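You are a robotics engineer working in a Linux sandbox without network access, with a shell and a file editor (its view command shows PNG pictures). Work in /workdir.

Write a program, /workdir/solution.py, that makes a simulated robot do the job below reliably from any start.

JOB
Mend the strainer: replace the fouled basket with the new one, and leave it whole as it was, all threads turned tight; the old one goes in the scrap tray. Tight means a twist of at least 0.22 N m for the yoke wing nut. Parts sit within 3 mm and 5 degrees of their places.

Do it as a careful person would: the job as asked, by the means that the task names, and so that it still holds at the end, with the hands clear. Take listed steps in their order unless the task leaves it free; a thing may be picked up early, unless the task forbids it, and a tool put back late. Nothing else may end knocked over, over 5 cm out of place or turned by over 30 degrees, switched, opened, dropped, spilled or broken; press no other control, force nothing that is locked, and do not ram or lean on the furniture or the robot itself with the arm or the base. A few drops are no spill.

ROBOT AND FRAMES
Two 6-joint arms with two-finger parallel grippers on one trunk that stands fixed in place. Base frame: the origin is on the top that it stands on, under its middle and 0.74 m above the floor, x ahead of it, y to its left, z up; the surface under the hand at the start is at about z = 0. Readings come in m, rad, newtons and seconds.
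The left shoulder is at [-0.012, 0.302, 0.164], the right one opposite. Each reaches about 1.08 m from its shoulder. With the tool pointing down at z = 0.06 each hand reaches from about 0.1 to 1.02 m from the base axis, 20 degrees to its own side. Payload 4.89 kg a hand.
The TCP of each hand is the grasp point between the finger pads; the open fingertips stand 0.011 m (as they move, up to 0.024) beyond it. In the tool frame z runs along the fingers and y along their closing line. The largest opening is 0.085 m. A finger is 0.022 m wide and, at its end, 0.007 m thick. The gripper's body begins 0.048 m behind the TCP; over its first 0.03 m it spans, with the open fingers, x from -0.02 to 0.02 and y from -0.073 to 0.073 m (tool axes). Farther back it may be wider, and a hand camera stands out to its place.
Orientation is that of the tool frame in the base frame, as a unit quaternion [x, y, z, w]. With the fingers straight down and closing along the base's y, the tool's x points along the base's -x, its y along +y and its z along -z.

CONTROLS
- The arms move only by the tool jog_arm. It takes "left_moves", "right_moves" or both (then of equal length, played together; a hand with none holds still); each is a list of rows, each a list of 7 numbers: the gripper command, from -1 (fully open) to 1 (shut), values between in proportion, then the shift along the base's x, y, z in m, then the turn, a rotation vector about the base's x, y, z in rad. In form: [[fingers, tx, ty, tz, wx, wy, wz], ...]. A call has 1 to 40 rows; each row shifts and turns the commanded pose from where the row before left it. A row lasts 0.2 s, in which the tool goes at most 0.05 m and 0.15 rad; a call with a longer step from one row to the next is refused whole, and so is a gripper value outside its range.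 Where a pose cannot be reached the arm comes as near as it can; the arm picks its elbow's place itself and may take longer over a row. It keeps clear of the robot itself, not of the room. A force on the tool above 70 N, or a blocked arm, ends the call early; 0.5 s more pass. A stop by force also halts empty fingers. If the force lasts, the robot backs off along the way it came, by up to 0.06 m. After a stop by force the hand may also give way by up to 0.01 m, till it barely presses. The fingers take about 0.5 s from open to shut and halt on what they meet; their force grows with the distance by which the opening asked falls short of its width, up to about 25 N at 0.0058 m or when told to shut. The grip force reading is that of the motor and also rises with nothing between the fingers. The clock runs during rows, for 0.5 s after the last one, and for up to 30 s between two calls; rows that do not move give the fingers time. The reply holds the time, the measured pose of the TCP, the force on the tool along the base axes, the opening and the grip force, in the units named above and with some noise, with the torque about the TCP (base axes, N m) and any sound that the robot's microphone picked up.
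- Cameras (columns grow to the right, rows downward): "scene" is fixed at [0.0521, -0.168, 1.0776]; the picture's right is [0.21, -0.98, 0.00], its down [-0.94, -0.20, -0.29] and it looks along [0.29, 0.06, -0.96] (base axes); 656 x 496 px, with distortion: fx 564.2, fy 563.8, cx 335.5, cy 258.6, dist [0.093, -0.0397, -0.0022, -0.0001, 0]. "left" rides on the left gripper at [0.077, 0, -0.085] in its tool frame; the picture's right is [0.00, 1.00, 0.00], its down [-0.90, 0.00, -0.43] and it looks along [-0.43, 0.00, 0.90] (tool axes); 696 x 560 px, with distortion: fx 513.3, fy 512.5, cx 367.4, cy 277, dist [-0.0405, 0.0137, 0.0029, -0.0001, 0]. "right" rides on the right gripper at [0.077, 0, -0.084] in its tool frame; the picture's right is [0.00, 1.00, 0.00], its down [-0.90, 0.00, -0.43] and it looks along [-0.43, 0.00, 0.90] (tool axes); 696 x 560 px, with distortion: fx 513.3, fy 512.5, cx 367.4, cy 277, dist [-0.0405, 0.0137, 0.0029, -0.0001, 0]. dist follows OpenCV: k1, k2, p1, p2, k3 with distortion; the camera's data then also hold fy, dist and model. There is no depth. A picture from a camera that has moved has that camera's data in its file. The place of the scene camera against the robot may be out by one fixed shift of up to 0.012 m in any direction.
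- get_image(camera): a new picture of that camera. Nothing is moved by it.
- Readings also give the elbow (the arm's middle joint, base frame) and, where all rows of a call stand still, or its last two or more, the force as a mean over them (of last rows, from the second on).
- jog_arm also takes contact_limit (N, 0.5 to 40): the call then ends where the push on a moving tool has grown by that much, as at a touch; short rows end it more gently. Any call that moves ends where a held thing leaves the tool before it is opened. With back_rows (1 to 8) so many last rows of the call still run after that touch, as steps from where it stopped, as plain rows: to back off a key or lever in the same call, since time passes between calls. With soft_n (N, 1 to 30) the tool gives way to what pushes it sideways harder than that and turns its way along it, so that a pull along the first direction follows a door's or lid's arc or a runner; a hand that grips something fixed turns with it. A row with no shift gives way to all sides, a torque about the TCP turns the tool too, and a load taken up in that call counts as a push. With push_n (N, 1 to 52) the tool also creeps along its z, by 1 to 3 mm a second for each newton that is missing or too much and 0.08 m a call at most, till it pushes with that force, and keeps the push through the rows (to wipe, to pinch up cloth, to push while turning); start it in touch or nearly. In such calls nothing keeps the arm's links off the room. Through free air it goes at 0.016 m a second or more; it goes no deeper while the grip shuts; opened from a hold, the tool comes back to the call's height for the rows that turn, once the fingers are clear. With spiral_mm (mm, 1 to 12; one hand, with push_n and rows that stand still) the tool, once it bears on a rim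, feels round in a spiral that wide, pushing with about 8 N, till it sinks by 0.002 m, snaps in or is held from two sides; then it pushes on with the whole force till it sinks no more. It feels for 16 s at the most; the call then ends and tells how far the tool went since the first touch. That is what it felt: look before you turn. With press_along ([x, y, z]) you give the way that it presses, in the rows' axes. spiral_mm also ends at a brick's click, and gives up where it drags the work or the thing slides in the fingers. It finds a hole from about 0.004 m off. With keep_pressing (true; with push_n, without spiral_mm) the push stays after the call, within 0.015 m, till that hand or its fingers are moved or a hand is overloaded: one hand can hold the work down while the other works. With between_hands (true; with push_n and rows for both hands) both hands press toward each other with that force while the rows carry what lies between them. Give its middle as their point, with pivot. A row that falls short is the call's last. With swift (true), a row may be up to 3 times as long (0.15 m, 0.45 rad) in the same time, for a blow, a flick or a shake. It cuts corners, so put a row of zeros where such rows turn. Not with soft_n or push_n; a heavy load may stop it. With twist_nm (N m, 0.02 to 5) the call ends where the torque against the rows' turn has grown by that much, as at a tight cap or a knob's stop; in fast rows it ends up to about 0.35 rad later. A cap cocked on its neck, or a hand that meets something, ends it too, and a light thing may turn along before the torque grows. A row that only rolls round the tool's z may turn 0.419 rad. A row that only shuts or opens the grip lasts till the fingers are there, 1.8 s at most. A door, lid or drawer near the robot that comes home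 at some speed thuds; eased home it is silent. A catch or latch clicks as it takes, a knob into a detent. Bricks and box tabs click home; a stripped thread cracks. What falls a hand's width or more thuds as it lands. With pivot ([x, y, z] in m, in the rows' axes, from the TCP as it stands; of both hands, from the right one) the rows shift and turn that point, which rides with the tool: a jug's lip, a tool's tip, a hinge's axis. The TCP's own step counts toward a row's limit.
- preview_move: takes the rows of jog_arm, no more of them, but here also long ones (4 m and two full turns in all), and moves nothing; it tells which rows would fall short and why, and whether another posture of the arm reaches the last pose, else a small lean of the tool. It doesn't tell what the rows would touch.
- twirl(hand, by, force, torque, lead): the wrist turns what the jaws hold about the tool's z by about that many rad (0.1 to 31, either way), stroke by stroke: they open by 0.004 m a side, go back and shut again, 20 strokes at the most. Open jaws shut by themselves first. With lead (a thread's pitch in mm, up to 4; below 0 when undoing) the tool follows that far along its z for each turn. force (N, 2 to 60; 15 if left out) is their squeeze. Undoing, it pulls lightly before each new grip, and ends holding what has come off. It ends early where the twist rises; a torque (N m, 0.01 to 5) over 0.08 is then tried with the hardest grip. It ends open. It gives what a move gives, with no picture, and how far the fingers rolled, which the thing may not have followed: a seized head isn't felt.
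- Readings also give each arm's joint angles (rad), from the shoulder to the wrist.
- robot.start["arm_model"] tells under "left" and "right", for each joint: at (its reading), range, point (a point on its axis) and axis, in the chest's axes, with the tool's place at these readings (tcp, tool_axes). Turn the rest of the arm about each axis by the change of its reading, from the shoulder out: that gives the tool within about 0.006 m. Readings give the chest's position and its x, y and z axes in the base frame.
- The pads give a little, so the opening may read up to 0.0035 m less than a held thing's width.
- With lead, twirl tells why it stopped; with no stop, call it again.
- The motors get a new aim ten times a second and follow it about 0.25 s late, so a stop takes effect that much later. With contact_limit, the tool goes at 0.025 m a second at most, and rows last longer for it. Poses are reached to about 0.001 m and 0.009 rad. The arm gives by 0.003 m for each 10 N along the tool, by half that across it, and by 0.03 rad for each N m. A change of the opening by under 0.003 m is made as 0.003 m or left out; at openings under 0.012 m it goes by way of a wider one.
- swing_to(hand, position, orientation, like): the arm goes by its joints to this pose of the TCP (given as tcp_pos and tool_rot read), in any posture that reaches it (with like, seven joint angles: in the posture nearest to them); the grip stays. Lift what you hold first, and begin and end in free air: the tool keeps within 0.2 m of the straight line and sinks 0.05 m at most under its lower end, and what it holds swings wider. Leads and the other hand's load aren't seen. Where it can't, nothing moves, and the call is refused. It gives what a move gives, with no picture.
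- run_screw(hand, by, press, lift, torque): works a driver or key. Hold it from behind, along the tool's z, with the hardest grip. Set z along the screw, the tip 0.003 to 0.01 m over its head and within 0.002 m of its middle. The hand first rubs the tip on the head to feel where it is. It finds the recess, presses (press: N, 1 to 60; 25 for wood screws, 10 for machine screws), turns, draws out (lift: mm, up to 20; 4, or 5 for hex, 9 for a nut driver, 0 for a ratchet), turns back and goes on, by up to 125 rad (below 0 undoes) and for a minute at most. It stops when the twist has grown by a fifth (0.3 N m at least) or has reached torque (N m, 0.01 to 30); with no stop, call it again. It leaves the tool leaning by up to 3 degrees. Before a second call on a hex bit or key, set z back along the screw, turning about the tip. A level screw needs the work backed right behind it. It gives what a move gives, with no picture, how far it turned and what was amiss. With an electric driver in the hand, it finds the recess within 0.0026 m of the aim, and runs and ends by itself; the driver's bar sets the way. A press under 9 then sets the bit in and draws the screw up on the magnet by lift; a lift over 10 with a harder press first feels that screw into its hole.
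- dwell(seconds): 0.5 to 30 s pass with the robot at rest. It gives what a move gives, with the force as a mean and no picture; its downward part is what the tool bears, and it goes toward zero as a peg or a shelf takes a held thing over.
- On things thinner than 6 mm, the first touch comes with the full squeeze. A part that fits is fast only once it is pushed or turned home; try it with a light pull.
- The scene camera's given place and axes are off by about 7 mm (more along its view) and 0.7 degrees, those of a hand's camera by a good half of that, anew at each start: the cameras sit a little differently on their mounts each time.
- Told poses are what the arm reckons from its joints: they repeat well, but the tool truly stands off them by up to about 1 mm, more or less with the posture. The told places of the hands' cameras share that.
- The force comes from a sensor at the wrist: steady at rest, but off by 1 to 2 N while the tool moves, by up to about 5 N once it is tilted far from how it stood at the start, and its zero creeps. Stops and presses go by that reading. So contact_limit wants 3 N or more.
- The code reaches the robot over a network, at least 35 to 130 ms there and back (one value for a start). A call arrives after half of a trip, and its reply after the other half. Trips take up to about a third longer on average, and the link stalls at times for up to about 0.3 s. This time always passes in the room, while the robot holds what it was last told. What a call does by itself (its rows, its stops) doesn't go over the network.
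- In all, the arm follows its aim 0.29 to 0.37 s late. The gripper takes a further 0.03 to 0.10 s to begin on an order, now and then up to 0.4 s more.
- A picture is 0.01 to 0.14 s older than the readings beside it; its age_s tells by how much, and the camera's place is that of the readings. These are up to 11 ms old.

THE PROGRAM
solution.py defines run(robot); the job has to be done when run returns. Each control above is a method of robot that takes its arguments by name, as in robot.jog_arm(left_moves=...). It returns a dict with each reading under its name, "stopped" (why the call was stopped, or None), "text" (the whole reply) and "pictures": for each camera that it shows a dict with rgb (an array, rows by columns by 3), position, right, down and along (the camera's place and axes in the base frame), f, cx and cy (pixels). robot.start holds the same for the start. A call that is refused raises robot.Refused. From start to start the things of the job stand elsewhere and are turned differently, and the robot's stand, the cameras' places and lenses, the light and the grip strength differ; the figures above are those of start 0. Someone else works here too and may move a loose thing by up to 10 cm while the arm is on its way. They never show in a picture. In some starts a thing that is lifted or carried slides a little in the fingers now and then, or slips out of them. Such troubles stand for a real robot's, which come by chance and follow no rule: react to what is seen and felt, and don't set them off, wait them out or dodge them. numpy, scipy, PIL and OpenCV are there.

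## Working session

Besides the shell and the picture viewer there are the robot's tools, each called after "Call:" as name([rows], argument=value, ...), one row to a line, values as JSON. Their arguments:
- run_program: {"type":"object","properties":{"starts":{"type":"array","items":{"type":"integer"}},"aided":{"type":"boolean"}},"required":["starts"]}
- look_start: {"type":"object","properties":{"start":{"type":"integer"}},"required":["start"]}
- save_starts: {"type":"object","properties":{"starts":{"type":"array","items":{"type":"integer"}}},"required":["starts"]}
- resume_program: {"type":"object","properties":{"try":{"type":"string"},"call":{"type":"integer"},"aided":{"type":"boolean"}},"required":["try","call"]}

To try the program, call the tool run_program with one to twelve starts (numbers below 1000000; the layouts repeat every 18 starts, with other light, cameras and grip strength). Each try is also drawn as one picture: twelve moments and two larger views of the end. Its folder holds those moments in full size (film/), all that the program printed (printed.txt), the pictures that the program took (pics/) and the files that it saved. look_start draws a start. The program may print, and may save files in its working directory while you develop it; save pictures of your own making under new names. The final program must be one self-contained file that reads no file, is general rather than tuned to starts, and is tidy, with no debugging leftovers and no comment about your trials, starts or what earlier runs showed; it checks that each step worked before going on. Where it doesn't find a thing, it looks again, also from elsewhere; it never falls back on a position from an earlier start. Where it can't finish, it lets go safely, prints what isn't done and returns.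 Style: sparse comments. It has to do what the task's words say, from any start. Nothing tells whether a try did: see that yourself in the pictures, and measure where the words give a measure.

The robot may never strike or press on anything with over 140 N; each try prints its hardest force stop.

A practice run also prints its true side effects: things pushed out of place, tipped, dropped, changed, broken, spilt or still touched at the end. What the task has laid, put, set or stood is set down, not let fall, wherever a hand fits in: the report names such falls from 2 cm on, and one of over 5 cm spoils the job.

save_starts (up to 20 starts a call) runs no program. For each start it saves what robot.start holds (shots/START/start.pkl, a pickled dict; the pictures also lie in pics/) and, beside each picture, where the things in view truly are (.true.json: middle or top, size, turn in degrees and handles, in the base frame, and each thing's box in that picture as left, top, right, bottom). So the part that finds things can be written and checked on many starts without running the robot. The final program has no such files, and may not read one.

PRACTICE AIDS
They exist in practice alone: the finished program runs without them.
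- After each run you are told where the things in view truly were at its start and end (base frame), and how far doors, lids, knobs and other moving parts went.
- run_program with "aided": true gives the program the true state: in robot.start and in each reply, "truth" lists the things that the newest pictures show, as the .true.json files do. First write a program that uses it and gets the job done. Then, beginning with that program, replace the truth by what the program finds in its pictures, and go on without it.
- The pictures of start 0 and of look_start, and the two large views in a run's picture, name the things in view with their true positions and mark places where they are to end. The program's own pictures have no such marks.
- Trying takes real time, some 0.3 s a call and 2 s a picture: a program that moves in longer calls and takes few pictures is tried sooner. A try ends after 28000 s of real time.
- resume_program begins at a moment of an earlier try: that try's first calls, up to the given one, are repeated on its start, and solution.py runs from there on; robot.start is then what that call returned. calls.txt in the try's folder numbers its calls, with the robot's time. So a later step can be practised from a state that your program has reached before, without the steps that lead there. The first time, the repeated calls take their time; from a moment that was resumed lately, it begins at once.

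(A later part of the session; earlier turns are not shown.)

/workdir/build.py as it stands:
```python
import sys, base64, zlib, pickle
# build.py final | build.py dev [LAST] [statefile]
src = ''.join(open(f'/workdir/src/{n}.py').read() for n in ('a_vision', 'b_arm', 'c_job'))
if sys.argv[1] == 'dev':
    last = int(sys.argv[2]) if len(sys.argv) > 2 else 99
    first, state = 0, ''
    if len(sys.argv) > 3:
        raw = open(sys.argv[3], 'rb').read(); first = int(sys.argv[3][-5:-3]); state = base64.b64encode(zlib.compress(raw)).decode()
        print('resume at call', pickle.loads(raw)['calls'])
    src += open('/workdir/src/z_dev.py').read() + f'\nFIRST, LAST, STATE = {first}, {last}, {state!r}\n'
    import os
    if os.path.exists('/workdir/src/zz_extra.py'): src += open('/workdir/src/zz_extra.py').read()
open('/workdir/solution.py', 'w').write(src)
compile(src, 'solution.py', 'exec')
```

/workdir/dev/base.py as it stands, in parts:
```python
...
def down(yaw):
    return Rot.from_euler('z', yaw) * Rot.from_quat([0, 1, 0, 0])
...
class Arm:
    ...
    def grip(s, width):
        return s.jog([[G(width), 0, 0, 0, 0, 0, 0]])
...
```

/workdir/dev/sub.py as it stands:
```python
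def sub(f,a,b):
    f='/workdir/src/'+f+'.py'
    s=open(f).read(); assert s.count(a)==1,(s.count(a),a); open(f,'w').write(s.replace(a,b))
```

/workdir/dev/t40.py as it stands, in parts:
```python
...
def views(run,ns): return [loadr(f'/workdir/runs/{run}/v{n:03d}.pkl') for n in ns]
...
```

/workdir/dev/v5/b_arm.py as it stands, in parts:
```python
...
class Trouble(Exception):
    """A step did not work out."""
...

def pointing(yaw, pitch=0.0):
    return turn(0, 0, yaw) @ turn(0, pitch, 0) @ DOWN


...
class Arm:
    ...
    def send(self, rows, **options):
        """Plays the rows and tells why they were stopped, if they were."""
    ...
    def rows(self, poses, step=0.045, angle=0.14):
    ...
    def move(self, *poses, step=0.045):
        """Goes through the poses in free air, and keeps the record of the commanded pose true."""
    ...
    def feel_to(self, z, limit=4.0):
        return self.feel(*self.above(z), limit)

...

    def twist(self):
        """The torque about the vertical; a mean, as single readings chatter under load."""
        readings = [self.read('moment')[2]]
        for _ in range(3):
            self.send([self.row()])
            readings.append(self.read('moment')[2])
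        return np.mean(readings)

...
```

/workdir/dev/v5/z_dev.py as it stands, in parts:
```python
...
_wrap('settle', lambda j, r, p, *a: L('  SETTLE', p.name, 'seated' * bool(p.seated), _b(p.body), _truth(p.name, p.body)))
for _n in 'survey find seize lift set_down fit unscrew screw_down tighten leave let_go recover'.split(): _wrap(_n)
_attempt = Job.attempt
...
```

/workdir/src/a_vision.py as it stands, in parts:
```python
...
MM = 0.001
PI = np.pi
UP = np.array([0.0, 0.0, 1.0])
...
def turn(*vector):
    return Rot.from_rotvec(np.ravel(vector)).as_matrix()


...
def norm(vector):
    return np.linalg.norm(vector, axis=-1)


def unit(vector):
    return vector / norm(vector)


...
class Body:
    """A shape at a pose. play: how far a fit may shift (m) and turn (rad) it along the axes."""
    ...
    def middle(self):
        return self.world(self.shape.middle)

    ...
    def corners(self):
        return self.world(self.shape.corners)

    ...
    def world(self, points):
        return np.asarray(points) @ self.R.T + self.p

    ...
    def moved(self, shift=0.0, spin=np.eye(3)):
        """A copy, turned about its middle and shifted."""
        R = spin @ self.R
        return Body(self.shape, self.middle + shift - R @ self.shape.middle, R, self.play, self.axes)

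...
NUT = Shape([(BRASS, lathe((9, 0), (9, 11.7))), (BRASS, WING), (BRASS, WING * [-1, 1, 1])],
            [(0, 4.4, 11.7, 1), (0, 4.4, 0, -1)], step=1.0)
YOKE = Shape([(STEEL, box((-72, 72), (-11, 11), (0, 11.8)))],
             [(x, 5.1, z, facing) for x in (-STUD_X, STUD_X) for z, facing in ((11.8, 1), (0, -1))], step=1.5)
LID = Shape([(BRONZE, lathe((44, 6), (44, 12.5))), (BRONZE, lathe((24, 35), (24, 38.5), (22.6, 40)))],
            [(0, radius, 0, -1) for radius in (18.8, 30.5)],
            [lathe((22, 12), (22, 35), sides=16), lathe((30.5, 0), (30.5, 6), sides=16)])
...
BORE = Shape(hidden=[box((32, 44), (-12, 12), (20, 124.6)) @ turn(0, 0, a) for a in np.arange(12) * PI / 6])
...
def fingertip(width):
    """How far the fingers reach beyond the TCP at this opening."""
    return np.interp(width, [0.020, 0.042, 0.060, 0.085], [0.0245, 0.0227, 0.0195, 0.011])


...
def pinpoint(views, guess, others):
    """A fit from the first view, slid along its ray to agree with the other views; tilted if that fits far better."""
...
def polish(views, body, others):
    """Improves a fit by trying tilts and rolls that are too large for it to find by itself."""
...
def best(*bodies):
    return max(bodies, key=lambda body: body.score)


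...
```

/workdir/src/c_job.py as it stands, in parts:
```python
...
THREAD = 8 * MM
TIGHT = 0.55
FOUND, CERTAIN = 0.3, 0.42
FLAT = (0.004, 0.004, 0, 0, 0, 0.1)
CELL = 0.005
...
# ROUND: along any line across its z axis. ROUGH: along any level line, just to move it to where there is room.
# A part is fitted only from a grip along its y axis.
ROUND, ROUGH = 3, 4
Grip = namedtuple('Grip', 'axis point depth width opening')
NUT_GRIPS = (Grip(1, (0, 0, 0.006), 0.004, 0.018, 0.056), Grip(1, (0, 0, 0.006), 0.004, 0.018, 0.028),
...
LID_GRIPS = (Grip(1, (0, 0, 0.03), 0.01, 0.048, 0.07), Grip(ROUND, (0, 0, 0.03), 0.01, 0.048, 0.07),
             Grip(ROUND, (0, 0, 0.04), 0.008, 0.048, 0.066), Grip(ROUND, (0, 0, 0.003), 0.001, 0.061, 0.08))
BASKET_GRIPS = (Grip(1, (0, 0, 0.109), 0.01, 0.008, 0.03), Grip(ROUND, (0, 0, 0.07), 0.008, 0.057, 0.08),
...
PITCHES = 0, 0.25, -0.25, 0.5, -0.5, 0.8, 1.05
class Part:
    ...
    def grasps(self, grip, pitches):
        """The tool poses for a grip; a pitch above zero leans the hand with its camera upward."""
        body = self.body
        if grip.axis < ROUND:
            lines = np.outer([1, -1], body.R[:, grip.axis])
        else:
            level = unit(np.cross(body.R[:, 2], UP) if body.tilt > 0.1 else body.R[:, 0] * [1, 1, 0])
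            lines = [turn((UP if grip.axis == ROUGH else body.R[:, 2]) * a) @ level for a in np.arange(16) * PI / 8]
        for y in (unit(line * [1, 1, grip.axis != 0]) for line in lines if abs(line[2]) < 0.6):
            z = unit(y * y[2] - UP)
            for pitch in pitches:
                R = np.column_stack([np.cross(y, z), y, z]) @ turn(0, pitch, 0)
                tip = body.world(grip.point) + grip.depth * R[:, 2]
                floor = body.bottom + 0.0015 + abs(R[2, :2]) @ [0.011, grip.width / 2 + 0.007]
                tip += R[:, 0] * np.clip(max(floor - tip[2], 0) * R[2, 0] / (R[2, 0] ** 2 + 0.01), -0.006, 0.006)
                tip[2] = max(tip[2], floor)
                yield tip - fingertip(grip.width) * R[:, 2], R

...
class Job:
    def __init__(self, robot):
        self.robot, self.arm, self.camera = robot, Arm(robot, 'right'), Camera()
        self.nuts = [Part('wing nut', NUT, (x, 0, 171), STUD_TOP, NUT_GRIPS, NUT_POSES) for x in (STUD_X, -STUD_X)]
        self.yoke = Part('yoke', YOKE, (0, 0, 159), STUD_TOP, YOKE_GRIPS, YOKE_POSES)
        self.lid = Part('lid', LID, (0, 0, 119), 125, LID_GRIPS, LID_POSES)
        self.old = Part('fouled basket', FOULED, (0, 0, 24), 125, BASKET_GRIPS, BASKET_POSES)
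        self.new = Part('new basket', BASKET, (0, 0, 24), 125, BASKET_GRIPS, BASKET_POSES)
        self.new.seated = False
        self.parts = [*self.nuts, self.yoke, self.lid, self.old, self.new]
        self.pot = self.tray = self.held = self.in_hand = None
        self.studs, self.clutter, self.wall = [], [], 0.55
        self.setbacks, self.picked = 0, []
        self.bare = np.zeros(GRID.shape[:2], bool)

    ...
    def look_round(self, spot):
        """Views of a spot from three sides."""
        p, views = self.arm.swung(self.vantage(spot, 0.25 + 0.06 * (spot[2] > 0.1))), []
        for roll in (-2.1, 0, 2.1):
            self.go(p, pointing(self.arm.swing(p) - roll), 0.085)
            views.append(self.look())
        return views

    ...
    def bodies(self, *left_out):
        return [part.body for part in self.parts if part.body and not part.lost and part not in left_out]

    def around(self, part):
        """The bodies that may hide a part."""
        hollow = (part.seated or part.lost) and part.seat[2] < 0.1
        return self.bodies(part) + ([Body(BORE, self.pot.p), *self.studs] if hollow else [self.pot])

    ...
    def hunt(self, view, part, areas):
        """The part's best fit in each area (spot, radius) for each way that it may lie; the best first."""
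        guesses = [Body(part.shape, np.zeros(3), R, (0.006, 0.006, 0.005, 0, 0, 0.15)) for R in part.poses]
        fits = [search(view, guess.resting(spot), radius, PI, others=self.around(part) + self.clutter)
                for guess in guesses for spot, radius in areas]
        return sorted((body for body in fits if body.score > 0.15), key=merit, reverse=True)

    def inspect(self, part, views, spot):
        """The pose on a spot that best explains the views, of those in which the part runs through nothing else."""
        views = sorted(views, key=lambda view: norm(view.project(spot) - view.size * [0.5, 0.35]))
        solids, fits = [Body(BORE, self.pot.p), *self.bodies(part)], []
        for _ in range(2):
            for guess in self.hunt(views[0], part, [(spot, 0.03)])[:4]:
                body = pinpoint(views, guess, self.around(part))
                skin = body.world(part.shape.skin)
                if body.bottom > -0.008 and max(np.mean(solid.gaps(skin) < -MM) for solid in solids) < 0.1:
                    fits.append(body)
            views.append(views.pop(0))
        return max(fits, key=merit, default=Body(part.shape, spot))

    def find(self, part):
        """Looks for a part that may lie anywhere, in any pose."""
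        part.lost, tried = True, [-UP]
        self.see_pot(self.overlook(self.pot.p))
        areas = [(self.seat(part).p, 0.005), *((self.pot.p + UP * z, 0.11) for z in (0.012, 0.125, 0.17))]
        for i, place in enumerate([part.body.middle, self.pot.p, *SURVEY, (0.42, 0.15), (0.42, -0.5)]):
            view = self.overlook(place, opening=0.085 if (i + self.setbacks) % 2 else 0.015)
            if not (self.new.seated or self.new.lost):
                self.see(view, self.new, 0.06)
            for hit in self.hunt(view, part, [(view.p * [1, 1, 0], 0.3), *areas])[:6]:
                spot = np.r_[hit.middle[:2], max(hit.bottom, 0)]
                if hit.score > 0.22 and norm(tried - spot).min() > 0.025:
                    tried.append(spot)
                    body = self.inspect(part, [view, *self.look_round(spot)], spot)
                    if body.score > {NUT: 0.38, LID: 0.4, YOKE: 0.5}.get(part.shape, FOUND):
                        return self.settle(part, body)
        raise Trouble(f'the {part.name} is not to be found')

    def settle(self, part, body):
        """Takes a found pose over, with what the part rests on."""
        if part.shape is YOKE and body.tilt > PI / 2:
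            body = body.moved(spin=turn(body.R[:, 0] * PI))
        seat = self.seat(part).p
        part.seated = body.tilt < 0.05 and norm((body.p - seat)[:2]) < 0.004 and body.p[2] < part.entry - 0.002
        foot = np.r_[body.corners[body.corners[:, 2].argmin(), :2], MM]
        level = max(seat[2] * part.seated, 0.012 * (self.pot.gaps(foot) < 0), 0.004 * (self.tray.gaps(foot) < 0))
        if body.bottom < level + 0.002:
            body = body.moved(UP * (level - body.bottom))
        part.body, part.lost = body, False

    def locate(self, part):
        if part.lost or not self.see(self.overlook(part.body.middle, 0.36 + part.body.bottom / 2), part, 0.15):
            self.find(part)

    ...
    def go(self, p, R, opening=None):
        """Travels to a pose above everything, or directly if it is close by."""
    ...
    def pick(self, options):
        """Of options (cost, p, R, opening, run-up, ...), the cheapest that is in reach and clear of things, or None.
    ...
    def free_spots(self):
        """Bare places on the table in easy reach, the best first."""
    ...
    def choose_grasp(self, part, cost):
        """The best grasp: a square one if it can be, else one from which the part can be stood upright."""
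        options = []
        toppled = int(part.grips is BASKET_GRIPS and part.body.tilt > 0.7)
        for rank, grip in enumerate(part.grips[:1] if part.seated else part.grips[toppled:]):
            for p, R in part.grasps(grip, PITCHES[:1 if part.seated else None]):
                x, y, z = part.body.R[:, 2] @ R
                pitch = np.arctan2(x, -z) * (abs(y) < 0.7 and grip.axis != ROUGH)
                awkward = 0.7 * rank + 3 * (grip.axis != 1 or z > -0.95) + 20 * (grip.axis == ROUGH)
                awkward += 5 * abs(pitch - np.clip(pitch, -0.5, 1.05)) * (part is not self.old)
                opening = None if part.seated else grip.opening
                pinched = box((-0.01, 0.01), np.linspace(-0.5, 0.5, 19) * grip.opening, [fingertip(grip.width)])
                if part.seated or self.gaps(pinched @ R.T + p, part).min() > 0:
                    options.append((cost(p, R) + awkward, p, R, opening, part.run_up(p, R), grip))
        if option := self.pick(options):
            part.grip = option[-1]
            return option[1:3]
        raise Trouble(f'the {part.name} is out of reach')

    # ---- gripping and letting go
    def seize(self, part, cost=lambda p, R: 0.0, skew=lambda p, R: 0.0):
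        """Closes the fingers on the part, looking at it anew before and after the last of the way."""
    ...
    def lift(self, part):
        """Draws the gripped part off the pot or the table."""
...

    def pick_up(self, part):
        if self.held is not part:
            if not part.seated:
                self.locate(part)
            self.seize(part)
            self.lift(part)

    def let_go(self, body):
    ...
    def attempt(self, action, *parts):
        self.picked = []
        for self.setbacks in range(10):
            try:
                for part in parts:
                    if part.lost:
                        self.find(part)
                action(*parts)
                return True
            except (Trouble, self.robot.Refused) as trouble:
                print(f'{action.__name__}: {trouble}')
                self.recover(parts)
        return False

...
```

View /workdir/pics/a.png

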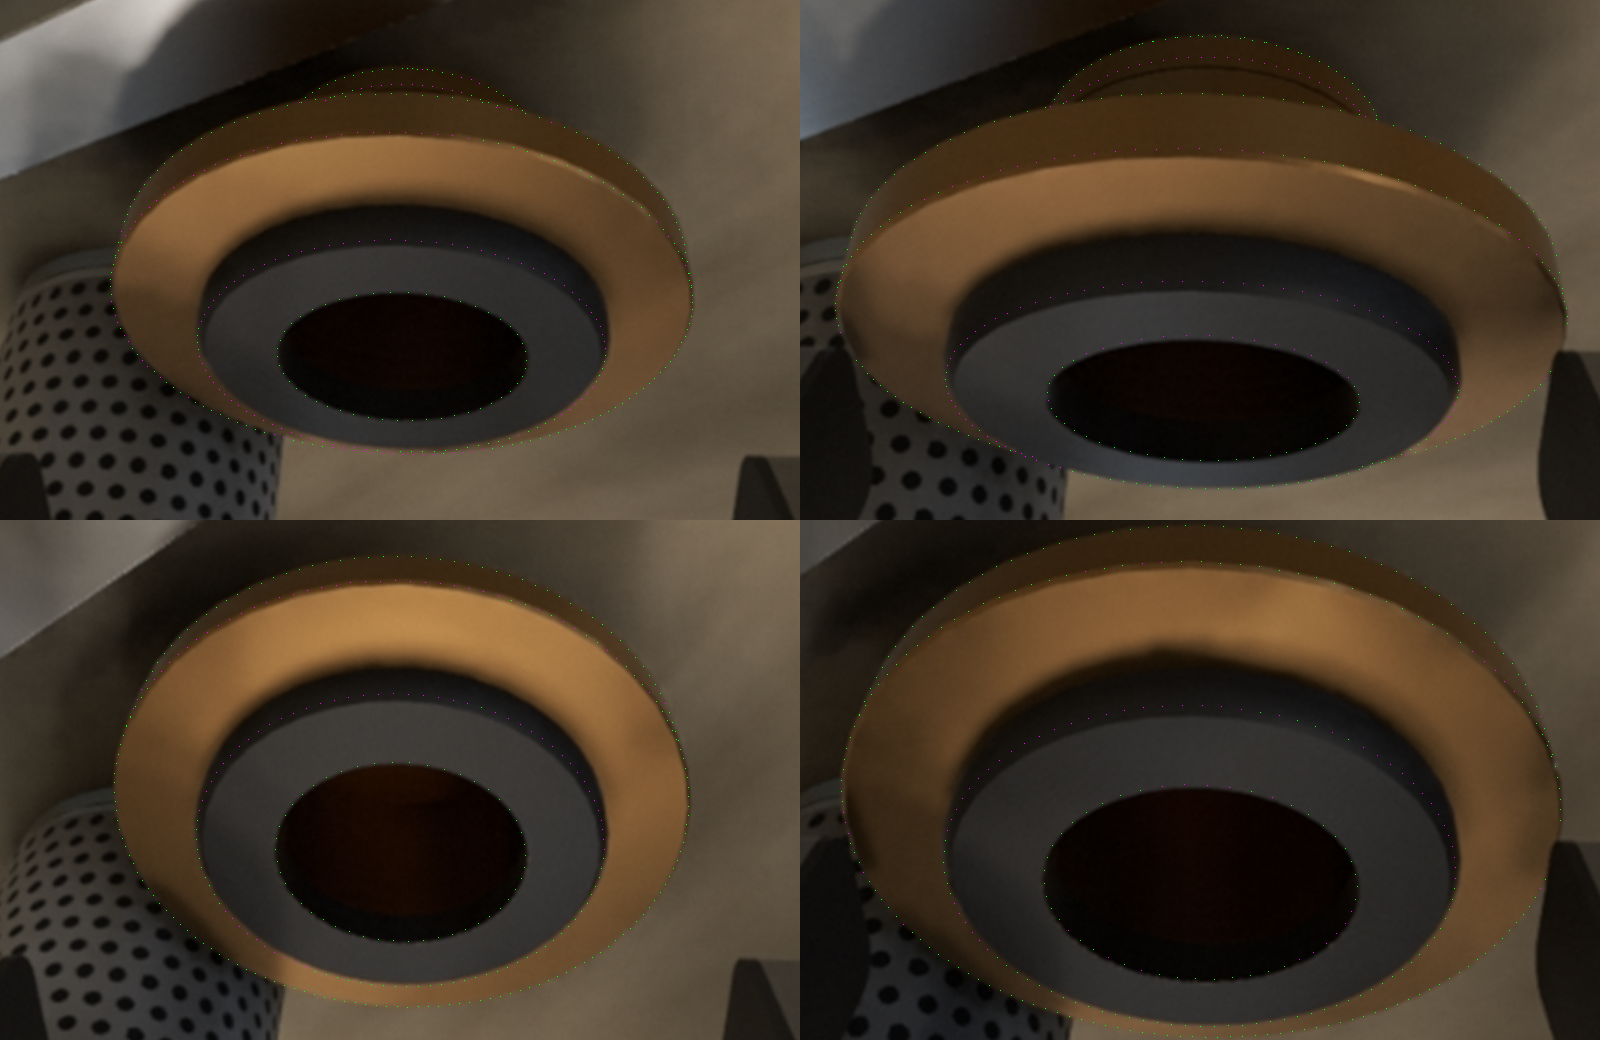

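```bash
cd /workdir/dev; cat > /tmp/e.py <<'E'
from sub import sub
sub('a_vision',"(18.8, 30.5)]","(18.8, 29.5)]")
sub('c_job',"""# A part is fitted only from a grip along its y axis.
ROUND, ROUGH = 3, 4
Grip = namedtuple('Grip', 'axis point depth width opening')""","""# A part is fitted only from a grip along its y axis. lean: how far the hand may be pitched for the grip.
ROUND, ROUGH = 3, 4
Grip = namedtuple('Grip', 'axis point depth width opening lean', defaults=[PI])""")
sub('c_job',"Grip(ROUND, (0, 0, 0.003), 0.001, 0.061, 0.08))","Grip(ROUND, (0, 0, 0.003), 0.0025, 0.061, 0.08, 0))")
sub('c_job',"            for pitch in pitches:\n","            for pitch in (pitch for pitch in pitches if abs(pitch) <= grip.lean):\n")
sub('c_job','''        part.lost, tried = True, [-UP]
''','''        part.lost, tried, likeliest = True, [-UP], Body(part.shape, UP)
        needed = {NUT: 0.38, LID: 0.4, YOKE: 0.5}.get(part.shape, FOUND)
''')
sub('c_job','''                    body = self.inspect(part, [view, *self.look_round(spot)], spot)
                    if body.score > {NUT: 0.38, LID: 0.4, YOKE: 0.5}.get(part.shape, FOUND):
                        return self.settle(part, body)
        raise Trouble(f'the {part.name} is not to be found')
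''','''                    likeliest = best(likeliest, self.inspect(part, [view, *self.look_round(spot)], spot))
                    if likeliest.score > needed:
                        return self.settle(part, likeliest)
        self.vain_searches += 1
        if likeliest.score < 0.8 * needed:
            raise Trouble(f'the {part.name} is not to be found')
        self.settle(part, likeliest)
''')
sub('c_job','''        solids, fits = [Body(BORE, self.pot.p), *self.bodies(part)], []
        for _ in range(2):
            for guess in self.hunt(views[0], part, [(spot, 0.03)])[:4]:
                body = pinpoint(views, guess, self.around(part))
                skin = body.world(part.shape.skin)
                if body.bottom > -0.008 and max(np.mean(solid.gaps(skin) < -MM) for solid in solids) < 0.1:
                    fits.append(body)
            views.append(views.pop(0))
        return max(fits, key=merit, default=Body(part.shape, spot))
''','''        others, solids, fits = self.around(part), [Body(BORE, self.pot.p), *self.bodies(part)], []
        for _ in range(2):
            fits += [pinpoint(views, guess, others) for guess in self.hunt(views[0], part, [(spot, 0.03)])[:4]]
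            views.append(views.pop(0))
        fits += [polish(views, body, others) for body in sorted(fits, key=merit)[-3:]]

        def possible(body):
            skin = body.world(part.shape.skin)
            return body.bottom > -0.008 and max(np.mean(solid.gaps(skin) < -MM) for solid in solids) < 0.1

        return max(filter(possible, fits), key=merit, default=Body(part.shape, spot))
''')
sub('c_job','''            body = body.moved(spin=turn(body.R[:, 0] * PI))
        seat''','''            body = body.moved(spin=turn(body.R[:, 0] * PI))
        if body.R[:, 0] @ part.body.R[:, 0] < 0:
            body = body.moved(spin=turn(body.R[:, 2] * PI))
        seat''')
sub('c_job',"        self.setbacks, self.picked = 0, []\n","        self.setbacks, self.vain_searches, self.picked = 0, 0, []\n")
sub('c_job','''        self.picked = []
        for self.setbacks in range(10):
            try:''','''        self.vain_searches, self.picked = 0, []
        for self.setbacks in range(12):
            if self.vain_searches > 2:
                break
            try:''')
sub('c_job','''            return option[1:3]
        raise Trouble(f'the {part.name} is out of reach')
''','''            return option[1:3]
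        raise OutOfReach(f'the {part.name} cannot be gripped where it is')
''')
sub('b_arm','''def pointing(''','''class OutOfReach(Trouble):
    """There is no room for the hand to grip a part."""


def pointing(''')
sub('b_arm','''    def twist(self):''','''    def wipe(self, shift):
        """Slides along while pressing down."""
        self.send(self.rows([(self.aim_p + shift, self.aim_R)], step=0.006), push_n=10, press_along=[0, 0, -1])
        self.aim_p, self.aim_R = self.p - UP * 0.002, self.R

    def twist(self):''')
sub('c_job','''    def pick_up(self, part):
        if self.held is not part:
            if not part.seated:
                self.locate(part)
            self.seize(part)
            self.lift(part)
''','''    def drag(self, part):
        """Draws a low part away from what hems it in, with the shut fingers pressed on its top."""
        arm, skin, goal = self.arm, part.body.world(part.shape.skin), self.free_spots()[0]
        top = np.r_[part.body.middle[:2], part.body.corners[:, 2].max()]

        def clearance(way):
            gaps = [min(self.gaps(skin + share * way, part).min(), 0.03) for share in (0.2, 0.5, 1)]
            return sum(gaps) - 0.2 * norm(top + way - goal)

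        turns = [pointing(yaw, pitch) for yaw in np.arange(12) * PI / 6 for pitch in PITCHES[:5]]
        options = [(0, top + UP * 0.01 - fingertip(0) * R[:, 2], R, MM, 0.05) for R in turns]
        if top[2] < 0.075 and (option := self.pick(options)):
            p, R = option[1:3]
            self.go(p - 0.05 * R[:, 2], R, MM)
            arm.move((p, R))
            if arm.feel_to(p[2] - 0.016):
                arm.wipe(max((turn(0, 0, a)[0] * 0.04 for a in np.arange(16) * PI / 8), key=clearance))

    def pick_up(self, part):
        if self.held is part:
            return
        if not part.seated:
            self.locate(part)
        try:
            self.seize(part)
        except OutOfReach:
            if not part.seated:
                self.drag(part)
            raise
        self.lift(part)
''')
sub('z_dev',"leave let_go recover'","leave let_go recover drag'")
E
PYTHONPATH=. python3 /tmp/e.py; cd ..; cat > src/zz_extra.py <<'E'
_run0 = Job.run
def _run1(self):
    part = self.parts[LOSTPART]; part.lost, part.seated = True, False
    self.arm.grip = -1.0; self.arm.aim_p, self.arm.aim_R = self.arm.p, self.arm.R
    return _run0(self)
Job.run = _run1
LOSTPART = 3
E
python3 build.py dev 5 runs/031_start158/state05.pk; sed -n 140,147p runs/031_start158/calls.txt; grep -n "c19[0-9]\]\|^   19[0-9] " runs/031_start147/log.txt | head -3;  sed -n 252,260p runs/031_start147/log.txt | cut -c1-200; sed -n 232,238p runs/031_start160/log.txt | cut -c1-200
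```

```text
resume at call 131
140 349.7 s jog_arm
141 351.2 s jog_arm
142 351.9 s preview_move
143 354.0 s jog_arm
144 356.5 s jog_arm
145 357.5 s jog_arm
146 359.8 s jog_arm
147 359.8 s get_image
260:[ 464.4 c190] look 36
261:[ 464.4 c190]   pot [ 147.2 -137.8    0. ] y84.8 t0.0 s0.62/1455  | err [-0.8  1.2 -0. ] a1 tilt0 studs [('[0.1 0. ]', 0.37), ('[ 0.3 -0.2]', 0.35)]
262:   191 t466.1 n4 g0.6 d[ 0.  99.8  0.4] w[-0.   0.  -0.1]  -> p[222.3 -36.2 340.8] F[-1.   0.6 -0.6] M0.05 w15.2 j 0.67 0.63  
[ 452.4 c185] >> set_down
   186 t454.3 n40 g1.0 d[  61.2 -222.2  220. ] w[ -47.3  -41.1 -240.8]  -> p[218.9 -36.3 212.3] F[-1.1  0.1 -0.1] M-0.01 w0.0 j 0.75 -2.42 stopped in row 4 (right hand): the held thing left the tool; 
[ 454.3 c186] !! set_down stopped in row 4 (right hand): the held thing left the tool; the commanded pose is now the measured one
[ 454.3 c186] >> recover
   187 t455.5 n1 g0.6 d[0. 0. 0.] w[0. 0. 0.]  -> p[218.9 -36.2 212.5] F[-0.9  0.3 -0.5] M0.00 w14.8 j 0.75 -2.42  
   188 t458.4 n11 g0.6 d[ 9.9  0.3 38.9] w[-0.1  0.1  0.1] [('contact_limit', 12)] -> p[228.7 -36.7 250.1] F[-1.   1.  -0.2] M0.03 w14.8 j 0.73 -2.44  
[ 458.4 c188] >> find yoke
   189 t464.4 n26 g-1.0 d[  -5.6 -101.    89.8] w[ -61.3   10.6 -169.8]  -> p[ 223.1 -136.2  340.2] F[-0.7  1.3 -0.7] M0.08 w85.2 j 0.47 0.42  
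[ 464.4 c190] look 36
[ 367.4 c161] DROP fouled basket [287.6 -26.9 334.3] from pot 0.08060357764607057
   162 t370.1 n8 g-1.0 d[0. 0. 0.] w[0. 0. 0.]  -> p[287.6 -26.9 334.2] F[ 0.1 -0.1 -0.7] M0.01 w85.3 j 0.75 -0.51  
[ 370.1 c162] >> recover
   163 t370.9 n1 g-1.0 d[0. 0. 0.] w[0. 0. 0.]  -> p[287.6 -26.9 334.2] F[ 0.1 -0.1 -0.7] M0.00 w85.3 j 0.75 -0.51  
[ 370.9 c163] >> find fouled basket
   164 t374.0 n12 g-1.0 d[ 37.3 -79.9   6.8] w[-15.8  25.5 -70. ]  -> p[ 324.7 -107.1  341.5] F[ 0.3  0.8 -1. ] M0.03 w85.3 j 0.42 0.39  
[ 374.0 c165] look 33
```

Call:
resume_program(try="031_start158", call=145, aided=true)

```text
start 158: the program ran to its end; ended at 1215 s after 293 calls; force stops 0; side effects: none; picture: runs/034_start158/film.png
truly, at the start (base frame, m): strainer pot middle [0.189, -0.042, 0.094], turned -117.0 degrees; new basket middle [0.271, -0.248, 0.061], turned -175.0 degrees; strainer lid middle [0.189, -0.042, 0.139], turned -117.0 degrees; clamp yoke middle [0.189, -0.042, 0.165], turned -117.0 degrees; yoke wing nut middle [0.215, 0.01, 0.183], turned -117.0 degrees; yoke wing nut middle [0.163, -0.094, 0.183], turned -117.0 degrees; scrap tray top [0.283, 0.22, 0.004], turned -130.0 degrees; leaflet middle [0.552, -0.003, 0.133], turned -97.0 degrees
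truly, at the end (base frame, m): strainer pot middle [0.189, -0.042, 0.094], turned -117.0 degrees; new basket middle [0.282, -0.272, 0.061], turned -170.0 degrees; strainer lid middle [0.268, -0.372, 0.02], turned -6.0 degrees; clamp yoke middle [0.353, -0.375, 0.006], turned -120.0 degrees; yoke wing nut middle [0.339, -0.096, 0.012], turned -118.0 degrees; yoke wing nut middle [0.37, 0.075, 0.012], turned 47.0 degrees; fouled basket middle [0.189, -0.041, 0.085], turned -117.0 degrees; scrap tray top [0.283, 0.22, 0.004], turned -130.0 degrees
remove: the lid has left the fingers
remove: the lid has left the fingers
remove: the lid has left the fingers
remove: the lid has left the fingers
remove: the lid has left the fingers
remove: the lid has left the fingers
remove: the lid has left the fingers
remove: the lid has left the fingers
remove: the lid has left the fingers
remove: the lid has left the fingers
remove: the lid has left the fingers
remove: the lid has left the fingers
Not done: take off the lid; put the fouled basket in the tray; put on the new basket; put on the lid; put on the yoke; put on the wing nut; put on the wing nut; tighten the wing nut; tighten the wing nut; check that the fouled basket is in the tray
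```

```bash
cd /workdir; sed -n 1,75p runs/034_start158/log.txt | grep -v "preview\|hunt" | cut -c1-230; tail -1 runs/034_start158/log.txt
```

```text
[ 357.5 c131] == step 1 survey
[ 357.5 c131] == step 2 remove wing nut
[ 357.5 c131] == step 3 remove wing nut
[ 357.5 c131] == step 4 remove yoke
[ 357.5 c131] == step 5 remove lid
[ 357.5 c131] >> find lid
   132 t359.8 n8 g-1.0 d[-36.1 122.5  89.5] w[ -8.2  25.6 -33.5]  -> p[223.8 -41.4 340.5] F[-1.1 -1.7 -1.6] M-0.08 w85.1 j 0.66 0.61  
[ 359.8 c133] look 1
[ 359.8 c133]   pot [189.7 -42.6   0. ] y62.7 t0.0 s0.68/1948  | err [ 0.7 -0.6  0. ] a-0 tilt0 studs [('[-0.   0.2]', 0.38), ('[-0.1  0.1]', 0.46)]
   134 t361.1 n2 g0.6 d[-0.1 -0.3  0.3] w[ 0.  -0.   0.1]  -> p[223.7 -42.3 341.4] F[-1.1 -1.3 -1.6] M-0.05 w15.0 j 0.66 0.61  
[ 361.1 c135] look 2
[ 361.1 c135]   see new basket True [ 280.1 -272.3    0. ] y9.7 t0.0 s0.44/1051  | err [-1.9 -0.3 -0.7] a-0 tilt0
   136 t386.5 n24 g-1.0 d[-33.3  -0.1 -31.2] w[ 37.7 -25.5 166.2]  -> p[190.8 -41.8 309.7] F[-0.7 -0.3 -0.3] M0.00 w85.1 j 0.90 -2.10  
[ 386.5 c137] look 3
   138 t390.9 n18 g-1.0 d[-0.1 -0.1  0.2] w[   0.     0.  -120.3]  -> p[189.8 -41.9 309.6] F[-0.1 -0.1  0. ] M-0.03 w85.1 j 0.90 0.01  
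[ 390.9 c139] look 4
   140 t395.3 n18 g-1.0 d[ 0.  -0.1  0.2] w[   0.     0.  -120.2]  -> p[190.5 -41.9 310. ] F[-0.7 -0.1 -0.2] M0.00 w85.1 j 0.90 2.10  
[ 395.3 c141] look 5
[ 395.3 c141]   inspect [189.7 -42.5 111.1] y0.0 t0.0 s0.00/0  | err [-81.3 306.5 111.1] a7 tilt180
   142 t413.8 n34 g-1.0 d[-0.1  2.  -0. ] w[  0.   -0.  240.8]  -> p[190.3 -39.2 309.7] F[ 0.1  0.  -0.7] M-0.01 w85.1 j 0.90 -2.10  
[ 413.8 c143] look 6
   144 t418.2 n18 g-1.0 d[-0.  -0.2  0.2] w[  -0.     0.  -120.4]  -> p[190.5 -39.2 309.6] F[-0.4 -0.2 -0.1] M-0.02 w85.1 j 0.90 0.00  
[ 418.2 c145] look 7
   146 t422.6 n18 g-1.0 d[-0.1 -0.2  0.2] w[   0.    -0.  -120.3]  -> p[190.7 -39.1 309.9] F[-0.3  0.1 -0.3] M-0.01 w85.1 j 0.90 2.09  
[ 422.6 c147] look 8
[ 422.6 c147]   inspect [174.2 -37.1 131.1] y121.0 t24.3 s0.14/5472  | err [-90.6 317.4 129.3] a-52 tilt180
   148 t440.1 n12 g-1.0 d[33.2 -2.4 31.1] w[15.  25.5 66.2]  -> p[223.8 -41.3 341.4] F[-1.5 -0.9 -1.6] M-0.04 w85.1 j 0.66 0.61  
[ 440.1 c149] look 9
[ 440.1 c149]   see new basket True [ 280.1 -272.2    0. ] y9.1 t0.0 s0.50/492  | err [-1.9 -0.2 -0.7] a-1 tilt0
   150 t468.9 n4 g0.6 d[ 89.9 -77.6  -0.2] w[ 0. -0.  0.]  -> p[ 313.1 -119.2  340.3] F[-1.2 -0.5 -1. ] M0.00 w15.0 j 0.41 0.37  
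[ 468.9 c151] look 10
[ 468.9 c151]   see new basket True [ 281.1 -272.2    0. ] y9.5 t0.0 s0.59/1100  | err [-0.9 -0.2 -0.7] a-1 tilt0
   152 t498.1 n21 g-1.0 d[ -33.2 -231.4  -90.7] w[ 24.7 -25.5  98.5]  -> p[ 280.5 -349.9  249.7] F[ 0.2  0.2 -0.5] M0.02 w85.1 j -0.31 -2.10  
[ 498.1 c153] look 11
   154 t502.5 n18 g-1.0 d[-0.1 -0.2  0.1] w[  -0.    -0.  -120.5]  -> p[ 280.5 -350.   249.5] F[ 0.   0.3 -0.5] M0.02 w85.1 j -0.31 0.01  
[ 502.5 c155] look 12
   156 t506.9 n18 g-1.0 d[-0.1 -0.2  0.2] w[   0.     0.  -120.3]  -> p[ 280.6 -350.3  249.7] F[ 0.   0.  -0.2] M0.02 w85.1 j -0.32 2.09  
[ 506.9 c157] look 13
[ 506.9 c157]   inspect [ 272.6 -349.    37.9] y-74.2 t180.0 s0.55/4034  | err [ 1.6 -0.  -2.1] a-67 tilt180
[ 506.9 c157]   SETTLE lid  [ 272.6 -349.    40. ] y105.8 t180.0 s0.00/0  | err [ 1.6 -0.  -0. ] a-67 tilt180
   158 t521.2 n22 g-1.0 d[33.2  2.1  1.2] w[ 30.   25.5 133.9]  -> p[ 313.9 -348.3  251.3] F[-0.8 -1.  -1.1] M0.00 w85.1 j -0.18 -0.16  
[ 521.2 c159] look 14
[ 521.2 c159]   see lid True [ 272.3 -349.8   40. ] y105.6 t180.0 s0.56/920  | err [ 1.3 -0.8 -0. ] a-67 tilt180
[ 521.2 c159] >> seize lid
[ 521.2 c160]   grasp (3, (0, 0, 0.003), 0.0025, 0.061, 0.08, 0) [ 272.3 -349.8   53.7] z [ -0.   0. -10.] x [-1.2 -9.9 -0. ] least -3.14
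   161 t526.3 n20 g-0.9 d[ -41.1   -0.8 -162.5] w[ 18.5 -25.5  80.2]  -> p[ 272.1 -349.7   88.5] F[-0.1 -0.2 -0.6] M0.04 w80.5 j -0.32 -1.77  
[ 526.3 c162] look 15
[ 526.3 c162]   see lid True [ 272.1 -349.3   40. ] y106.3 t180.0 s0.59/2104  | err [ 1.1 -0.3 -0. ] a-67 tilt180
   163 t527.5 n2 g-0.9 d[-0.2  0.5  0.1] w[ 0.  -0.   0.7]  -> p[ 272.1 -349.6   88.5] F[-0.2  0.4 -0.4] M0.04 w80.5 j -0.32 -1.78  
   164 t530.0 n9 g-0.9 d[ -0.    0.  -34.9] w[0. 0. 0.] [('contact_limit', 5)] -> p[ 272.1 -349.    54.7] F[-0.1 -0.2  0. ] M0.01 w80.5 j -0.31 -1.77  
[ 530.0 c165] look 16
[ 530.0 c165]   see lid True [ 271.8 -349.1   40. ] y106.4 t180.0 s0.58/2520  | err [ 0.8 -0.1 -0. ] a-67 tilt180
   166 t531.3 n2 g-0.9 d[-0.3  0.2 -0. ] w[-0.  -0.   0.1]  -> p[ 272.1 -349.    54.6] F[ 0.  -0.2  0. ] M0.02 w80.5 j -0.31 -1.78  
   167 t533.3 n1 g1.0 d[0. 0. 0.] w[0. 0. 0.]  -> p[ 272.4 -348.9   56.5] F[-2.3  0.2  5.2] M0.00 w59.2 j -0.31 -1.78  
[ 533.3 c167] >> lift lid
   168 t534.5 n3 g1.0 d[ 0.   0.  10.4] w[0. 0. 0.] [('contact_limit', 9)] -> p[ 272.6 -348.8   63.9] F[-5.3  0.5 19.3] M0.05 w0.0 j -0.31 -1.78 stopped in row 3 (right hand): the force on the tool changed by as much as was asked;
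[ 534.5 c168] !! lift the lid has left the fingers
[ 534.5 c168] >> recover
   169 t536.4 n1 g0.6 d[0. 0. 0.] w[0. 0. 0.]  -> p[ 272.7 -348.7   64.3] F[-0.4  0.1  1. ] M0.00 w14.7 j -0.31 -1.78  
   170 t539.4 n11 g0.6 d[ 0.8  0.5 40.5] w[-0.2 -0.1  0.1] [('contact_limit', 12)] -> p[ 273.1 -348.7   99. ] F[-0.2  0.5 -0.5] M-0.01 w14.7 j -0.31 -1.78  
[ 539.4 c170] >> find lid
   171 t544.5 n22 g-1.0 d[-49.3 306.  236.7] w[-21.1  25.6 -80.8]  -> p[224.1 -43.7 335.5] F[-0.9 -1.  -1.4] M-0.02 w85.1 j 0.66 0.61  
[ 544.5 c172] look 17
[ 544.5 c172]   pot [189.5 -42.6   0. ] y62.7 t0.0 s0.69/1980  studs [('[-0.   0.2]', 0.38), ('[-0.1  0.1]', 0.43)]
   173 t547.2 n9 g-1.0 d[  89.9 -306.3    2.8] w[ 0. -0. -0.]  -> p[ 312.9 -350.1  337.2] F[-1.3 -0.6 -1.4] M0.02 w85.1 j -0.18 -0.17  
[ 547.2 c174] look 18
[ 547.2 c174]   see new basket True [ 283.1 -273.2    0. ] y9.3 t0.0 s0.62/997 
   175 t558.9 n16 g-1.0 d[-13.9  -4.  -89.1] w[ 22.8 -25.5 100. ]  -> p[ 299.9 -354.3  248.1] F[-0.2 -0.2 -0.1] M0.00 w85.1 j -0.30 -2.11  
[ 558.9 c176] look 19
   177 t563.3 n18 g-1.0 d[-0.1  0.2  0.9] w[  -0.    -0.  -120.3]  -> p[ 299.5 -353.9  250.4] F[ 0.2  0.1 -0.5] M0.00 w85.1 j -0.30 -0.01  
[ 563.3 c178] look 20
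[1215.1 c424] end cpu 303
```

```bash
cd /workdir/dev; cat > /tmp/e.py <<'E'
from sub import sub
sub('c_job',"""# A part is fitted only from a grip along its y axis. lean: how far the hand may be pitched for the grip.
ROUND, ROUGH = 3, 4
Grip = namedtuple('Grip', 'axis point depth width opening lean', defaults=[PI])""","""# A part is fitted only from a grip along its y axis.
ROUND, ROUGH = 3, 4
Grip = namedtuple('Grip', 'axis point depth width opening')""")
sub('c_job',", Grip(ROUND, (0, 0, 0.003), 0.0025, 0.061, 0.08, 0))",")")
sub('c_job',"            for pitch in (pitch for pitch in pitches if abs(pitch) <= grip.lean):\n","            for pitch in pitches:\n")
sub('c_job','''        """Draws a low part away from what hems it in, with the shut fingers pressed on its top."""''',
'''        """Draws a low part into the open with the shut fingers pressed on its top; an upturned lid is tipped over."""''')
sub('c_job','''        turns = [pointing(yaw, pitch) for yaw in np.arange(12) * PI / 6 for pitch in PITCHES[:5]]
''','''        way = max((turn(0, 0, a)[0] * 0.04 for a in np.arange(16) * PI / 8), key=clearance)
        if part.shape is LID and part.body.tilt > 2.8:
            top += unit(way) * 0.026
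        turns = [pointing(yaw, pitch) for yaw in np.arange(12) * PI / 6 for pitch in PITCHES[:5]]
''')
sub('c_job',"arm.wipe(max((turn(0, 0, a)[0] * 0.04 for a in np.arange(16) * PI / 8), key=clearance))","arm.wipe(way)")
sub('c_job',"range(12):\n            if self.vain","range(TRIES):\n            if self.vain")
sub('c_job',"TIGHT = 0.55\n","TIGHT = 0.55\nTRIES = 12\n")
E
PYTHONPATH=. python3 /tmp/e.py; cd ..; echo "TRIES = 5" >> src/zz_extra.py; python3 build.py dev 5 runs/031_start158/state05.pk; cd dev; timeout 200 python3 t26.py 3
```

```text
resume at call 131
lid (0, 0) 42s 60 {'NONE[   1. -161.]': 1, 'NONE[ -30. -134.]': 1, 'NONE[ -4. 213.]': 1, 'NONE[ -78. -222.]': 1, 'NONE[ 96. -51.]': 1, 'NONE[-122.  -52.]': 1, 'NONE[-80. -93.]': 1, 'NONE[101. 188.]': 1, 'g0S': 35, 'g0t0': 4, 'g1t0': 10, 'g2t0': 3}
lid (128, 0) 30s 60 {'NONE[  -6. -118.]': 1, 'NONE[  16. -120.]': 1, 'NONE[  50. -103.]': 1, 'NONE[  70. -166.]': 1, 'NONE[  73. -149.]': 1, 'NONE[ -10. -213.]': 1, 'NONE[ -28. -134.]': 1, 'NONE[ 138. -137.]': 1, 'NONE[ 37. 230.]': 1, 'NONE[ 87. -83.]': 1, 'NONE[-104.  -32.]': 1, 'NONE[-130.  161.]': 1, 'NONE[-146.   16.]': 1, 'NONE[-149.   34.]': 1, 'NONE[-16. 163.]': 1, 'NONE[-163.   71.]': 1, 'NONE[-177.   -6.]': 1, 'NONE[-60. 148.]': 1, 'NONE[-61. -56.]': 1, 'NONE[-63. 195.]': 1, 'NONE[-68. 193.]': 1, 'NONE[-75. -84.]': 1, 'NONE[-81.  55.]': 1, 'NONE[138.  24.]': 1, 'NONE[173. 150.]': 1, 'NONE[192. -89.]': 1, 'NONE[79. 52.]': 1, 'NONE[87. 42.]': 1, 'g1t20': 9, 'g1t43': 1, 'g2t20': 10, 'g2t43': 8, 'g2t90': 4}
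lid (180, 0) 12s 60 {'NONE[   9. -162.]': 1, 'NONE[  14. -146.]': 1, 'NONE[  17. -114.]': 1, 'NONE[  19. -157.]': 1, 'NONE[  24. -147.]': 1, 'NONE[  3. 125.]': 1, 'NONE[  34. -125.]': 1, 'NONE[  39. -138.]': 1, 'NONE[  4. -99.]': 1, 'NONE[  51. -116.]': 1, 'NONE[  70. -173.]': 1, 'NONE[  8. -98.]': 1, 'NONE[  87. -110.]': 1, 'NONE[ -17. -107.]': 1, 'NONE[ -17. -148.]': 1, 'NONE[ -2. 124.]': 1, 'NONE[ -22. -122.]': 1, 'NONE[ -70. -190.]': 1, 'NONE[ -71. -119.]': 1, 'NONE[ 15. 192.]': 1, 'NONE[ 18. -99.]': 1, 'NONE[ 62. -76.]': 1, 'NONE[ 72. 142.]': 1, 'NONE[ 80. 103.]': 1, 'NONE[ 95. -60.]': 1, 'NONE[-100.  -79.]': 1, 'NONE[-109.  108.]': 1, 'NONE[-110. -116.]': 1, 'NONE[-116.   42.]': 1, 'NONE[-117.   38.]': 1, 'NONE[-135.  -91.]': 1, 'NONE[-142.   59.]': 1, 'NONE[-168.  143.]': 1, 'NONE[-177.  102.]': 1, 'NONE[-20. -86.]': 1, 'NONE[-214.   15.]': 1, 'NONE[-25. -87.]': 1, 'NONE[-34.  77.]': 1, 'NONE[-59. 205.]': 1, 'NONE[-60. 105.]': 1, 'NONE[-85. 143.]': 1, 'NONE[-86.  82.]': 1, 'NONE[-92. -57.]': 1, 'NONE[100. -57.]': 1, 'NONE[100. 111.]': 1, 'NONE[101.  65.]': 1, 'NONE[109.  97.]': 1, 'NONE[121. 113.]': 1, 'NONE[124.  67.]': 1, 'NONE[126.  69.]': 1, 'NONE[131.  80.]': 1, 'NONE[132. -47.]': 1, 'NONE[136. -86.]': 1, 'NONE[139. -95.]': 1, 'NONE[205.  37.]': 1, 'NONE[219. -81.]': 1, 'NONE[30. 78.]': 1, 'NONE[64. 70.]': 1, 'NONE[74. 92.]': 1, 'NONE[78. 79.]': 1}
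```

Call:
resume_program(try="031_start158", call=145, aided=true)

```text
start 158: the program ran to its end; ended at 777 s after 150 calls; force stops 0; side effects: none; picture: runs/035_start158/film.png
truly, at the start (base frame, m): strainer pot middle [0.189, -0.042, 0.094], turned -117.0 degrees; new basket middle [0.271, -0.248, 0.061], turned -175.0 degrees; strainer lid middle [0.189, -0.042, 0.139], turned -117.0 degrees; clamp yoke middle [0.189, -0.042, 0.165], turned -117.0 degrees; yoke wing nut middle [0.215, 0.01, 0.183], turned -117.0 degrees; yoke wing nut middle [0.163, -0.094, 0.183], turned -117.0 degrees; scrap tray top [0.283, 0.22, 0.004], turned -130.0 degrees; leaflet middle [0.552, -0.003, 0.133], turned -97.0 degrees
truly, at the end (base frame, m): strainer pot middle [0.189, -0.042, 0.094], turned -117.0 degrees; new basket middle [0.282, -0.272, 0.061], turned -170.0 degrees; strainer lid middle [0.285, -0.344, 0.02], turned -8.0 degrees; clamp yoke middle [0.319, -0.362, 0.006], turned -114.0 degrees; yoke wing nut middle [0.339, -0.096, 0.012], turned -118.0 degrees; yoke wing nut middle [0.37, 0.075, 0.012], turned 47.0 degrees; fouled basket middle [0.189, -0.041, 0.085], turned -117.0 degrees; scrap tray top [0.283, 0.22, 0.004], turned -130.0 degrees
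remove: the lid cannot be gripped where it is
remove: the lid cannot be gripped where it is
remove: the lid cannot be gripped where it is
remove: the lid cannot be gripped where it is
remove: the lid cannot be gripped where it is
Not done: take off the lid; put the fouled basket in the tray; put on the new basket; put on the lid; put on the yoke; put on the wing nut; put on the wing nut; tighten the wing nut; tighten the wing nut; check that the fouled basket is in the tray
```

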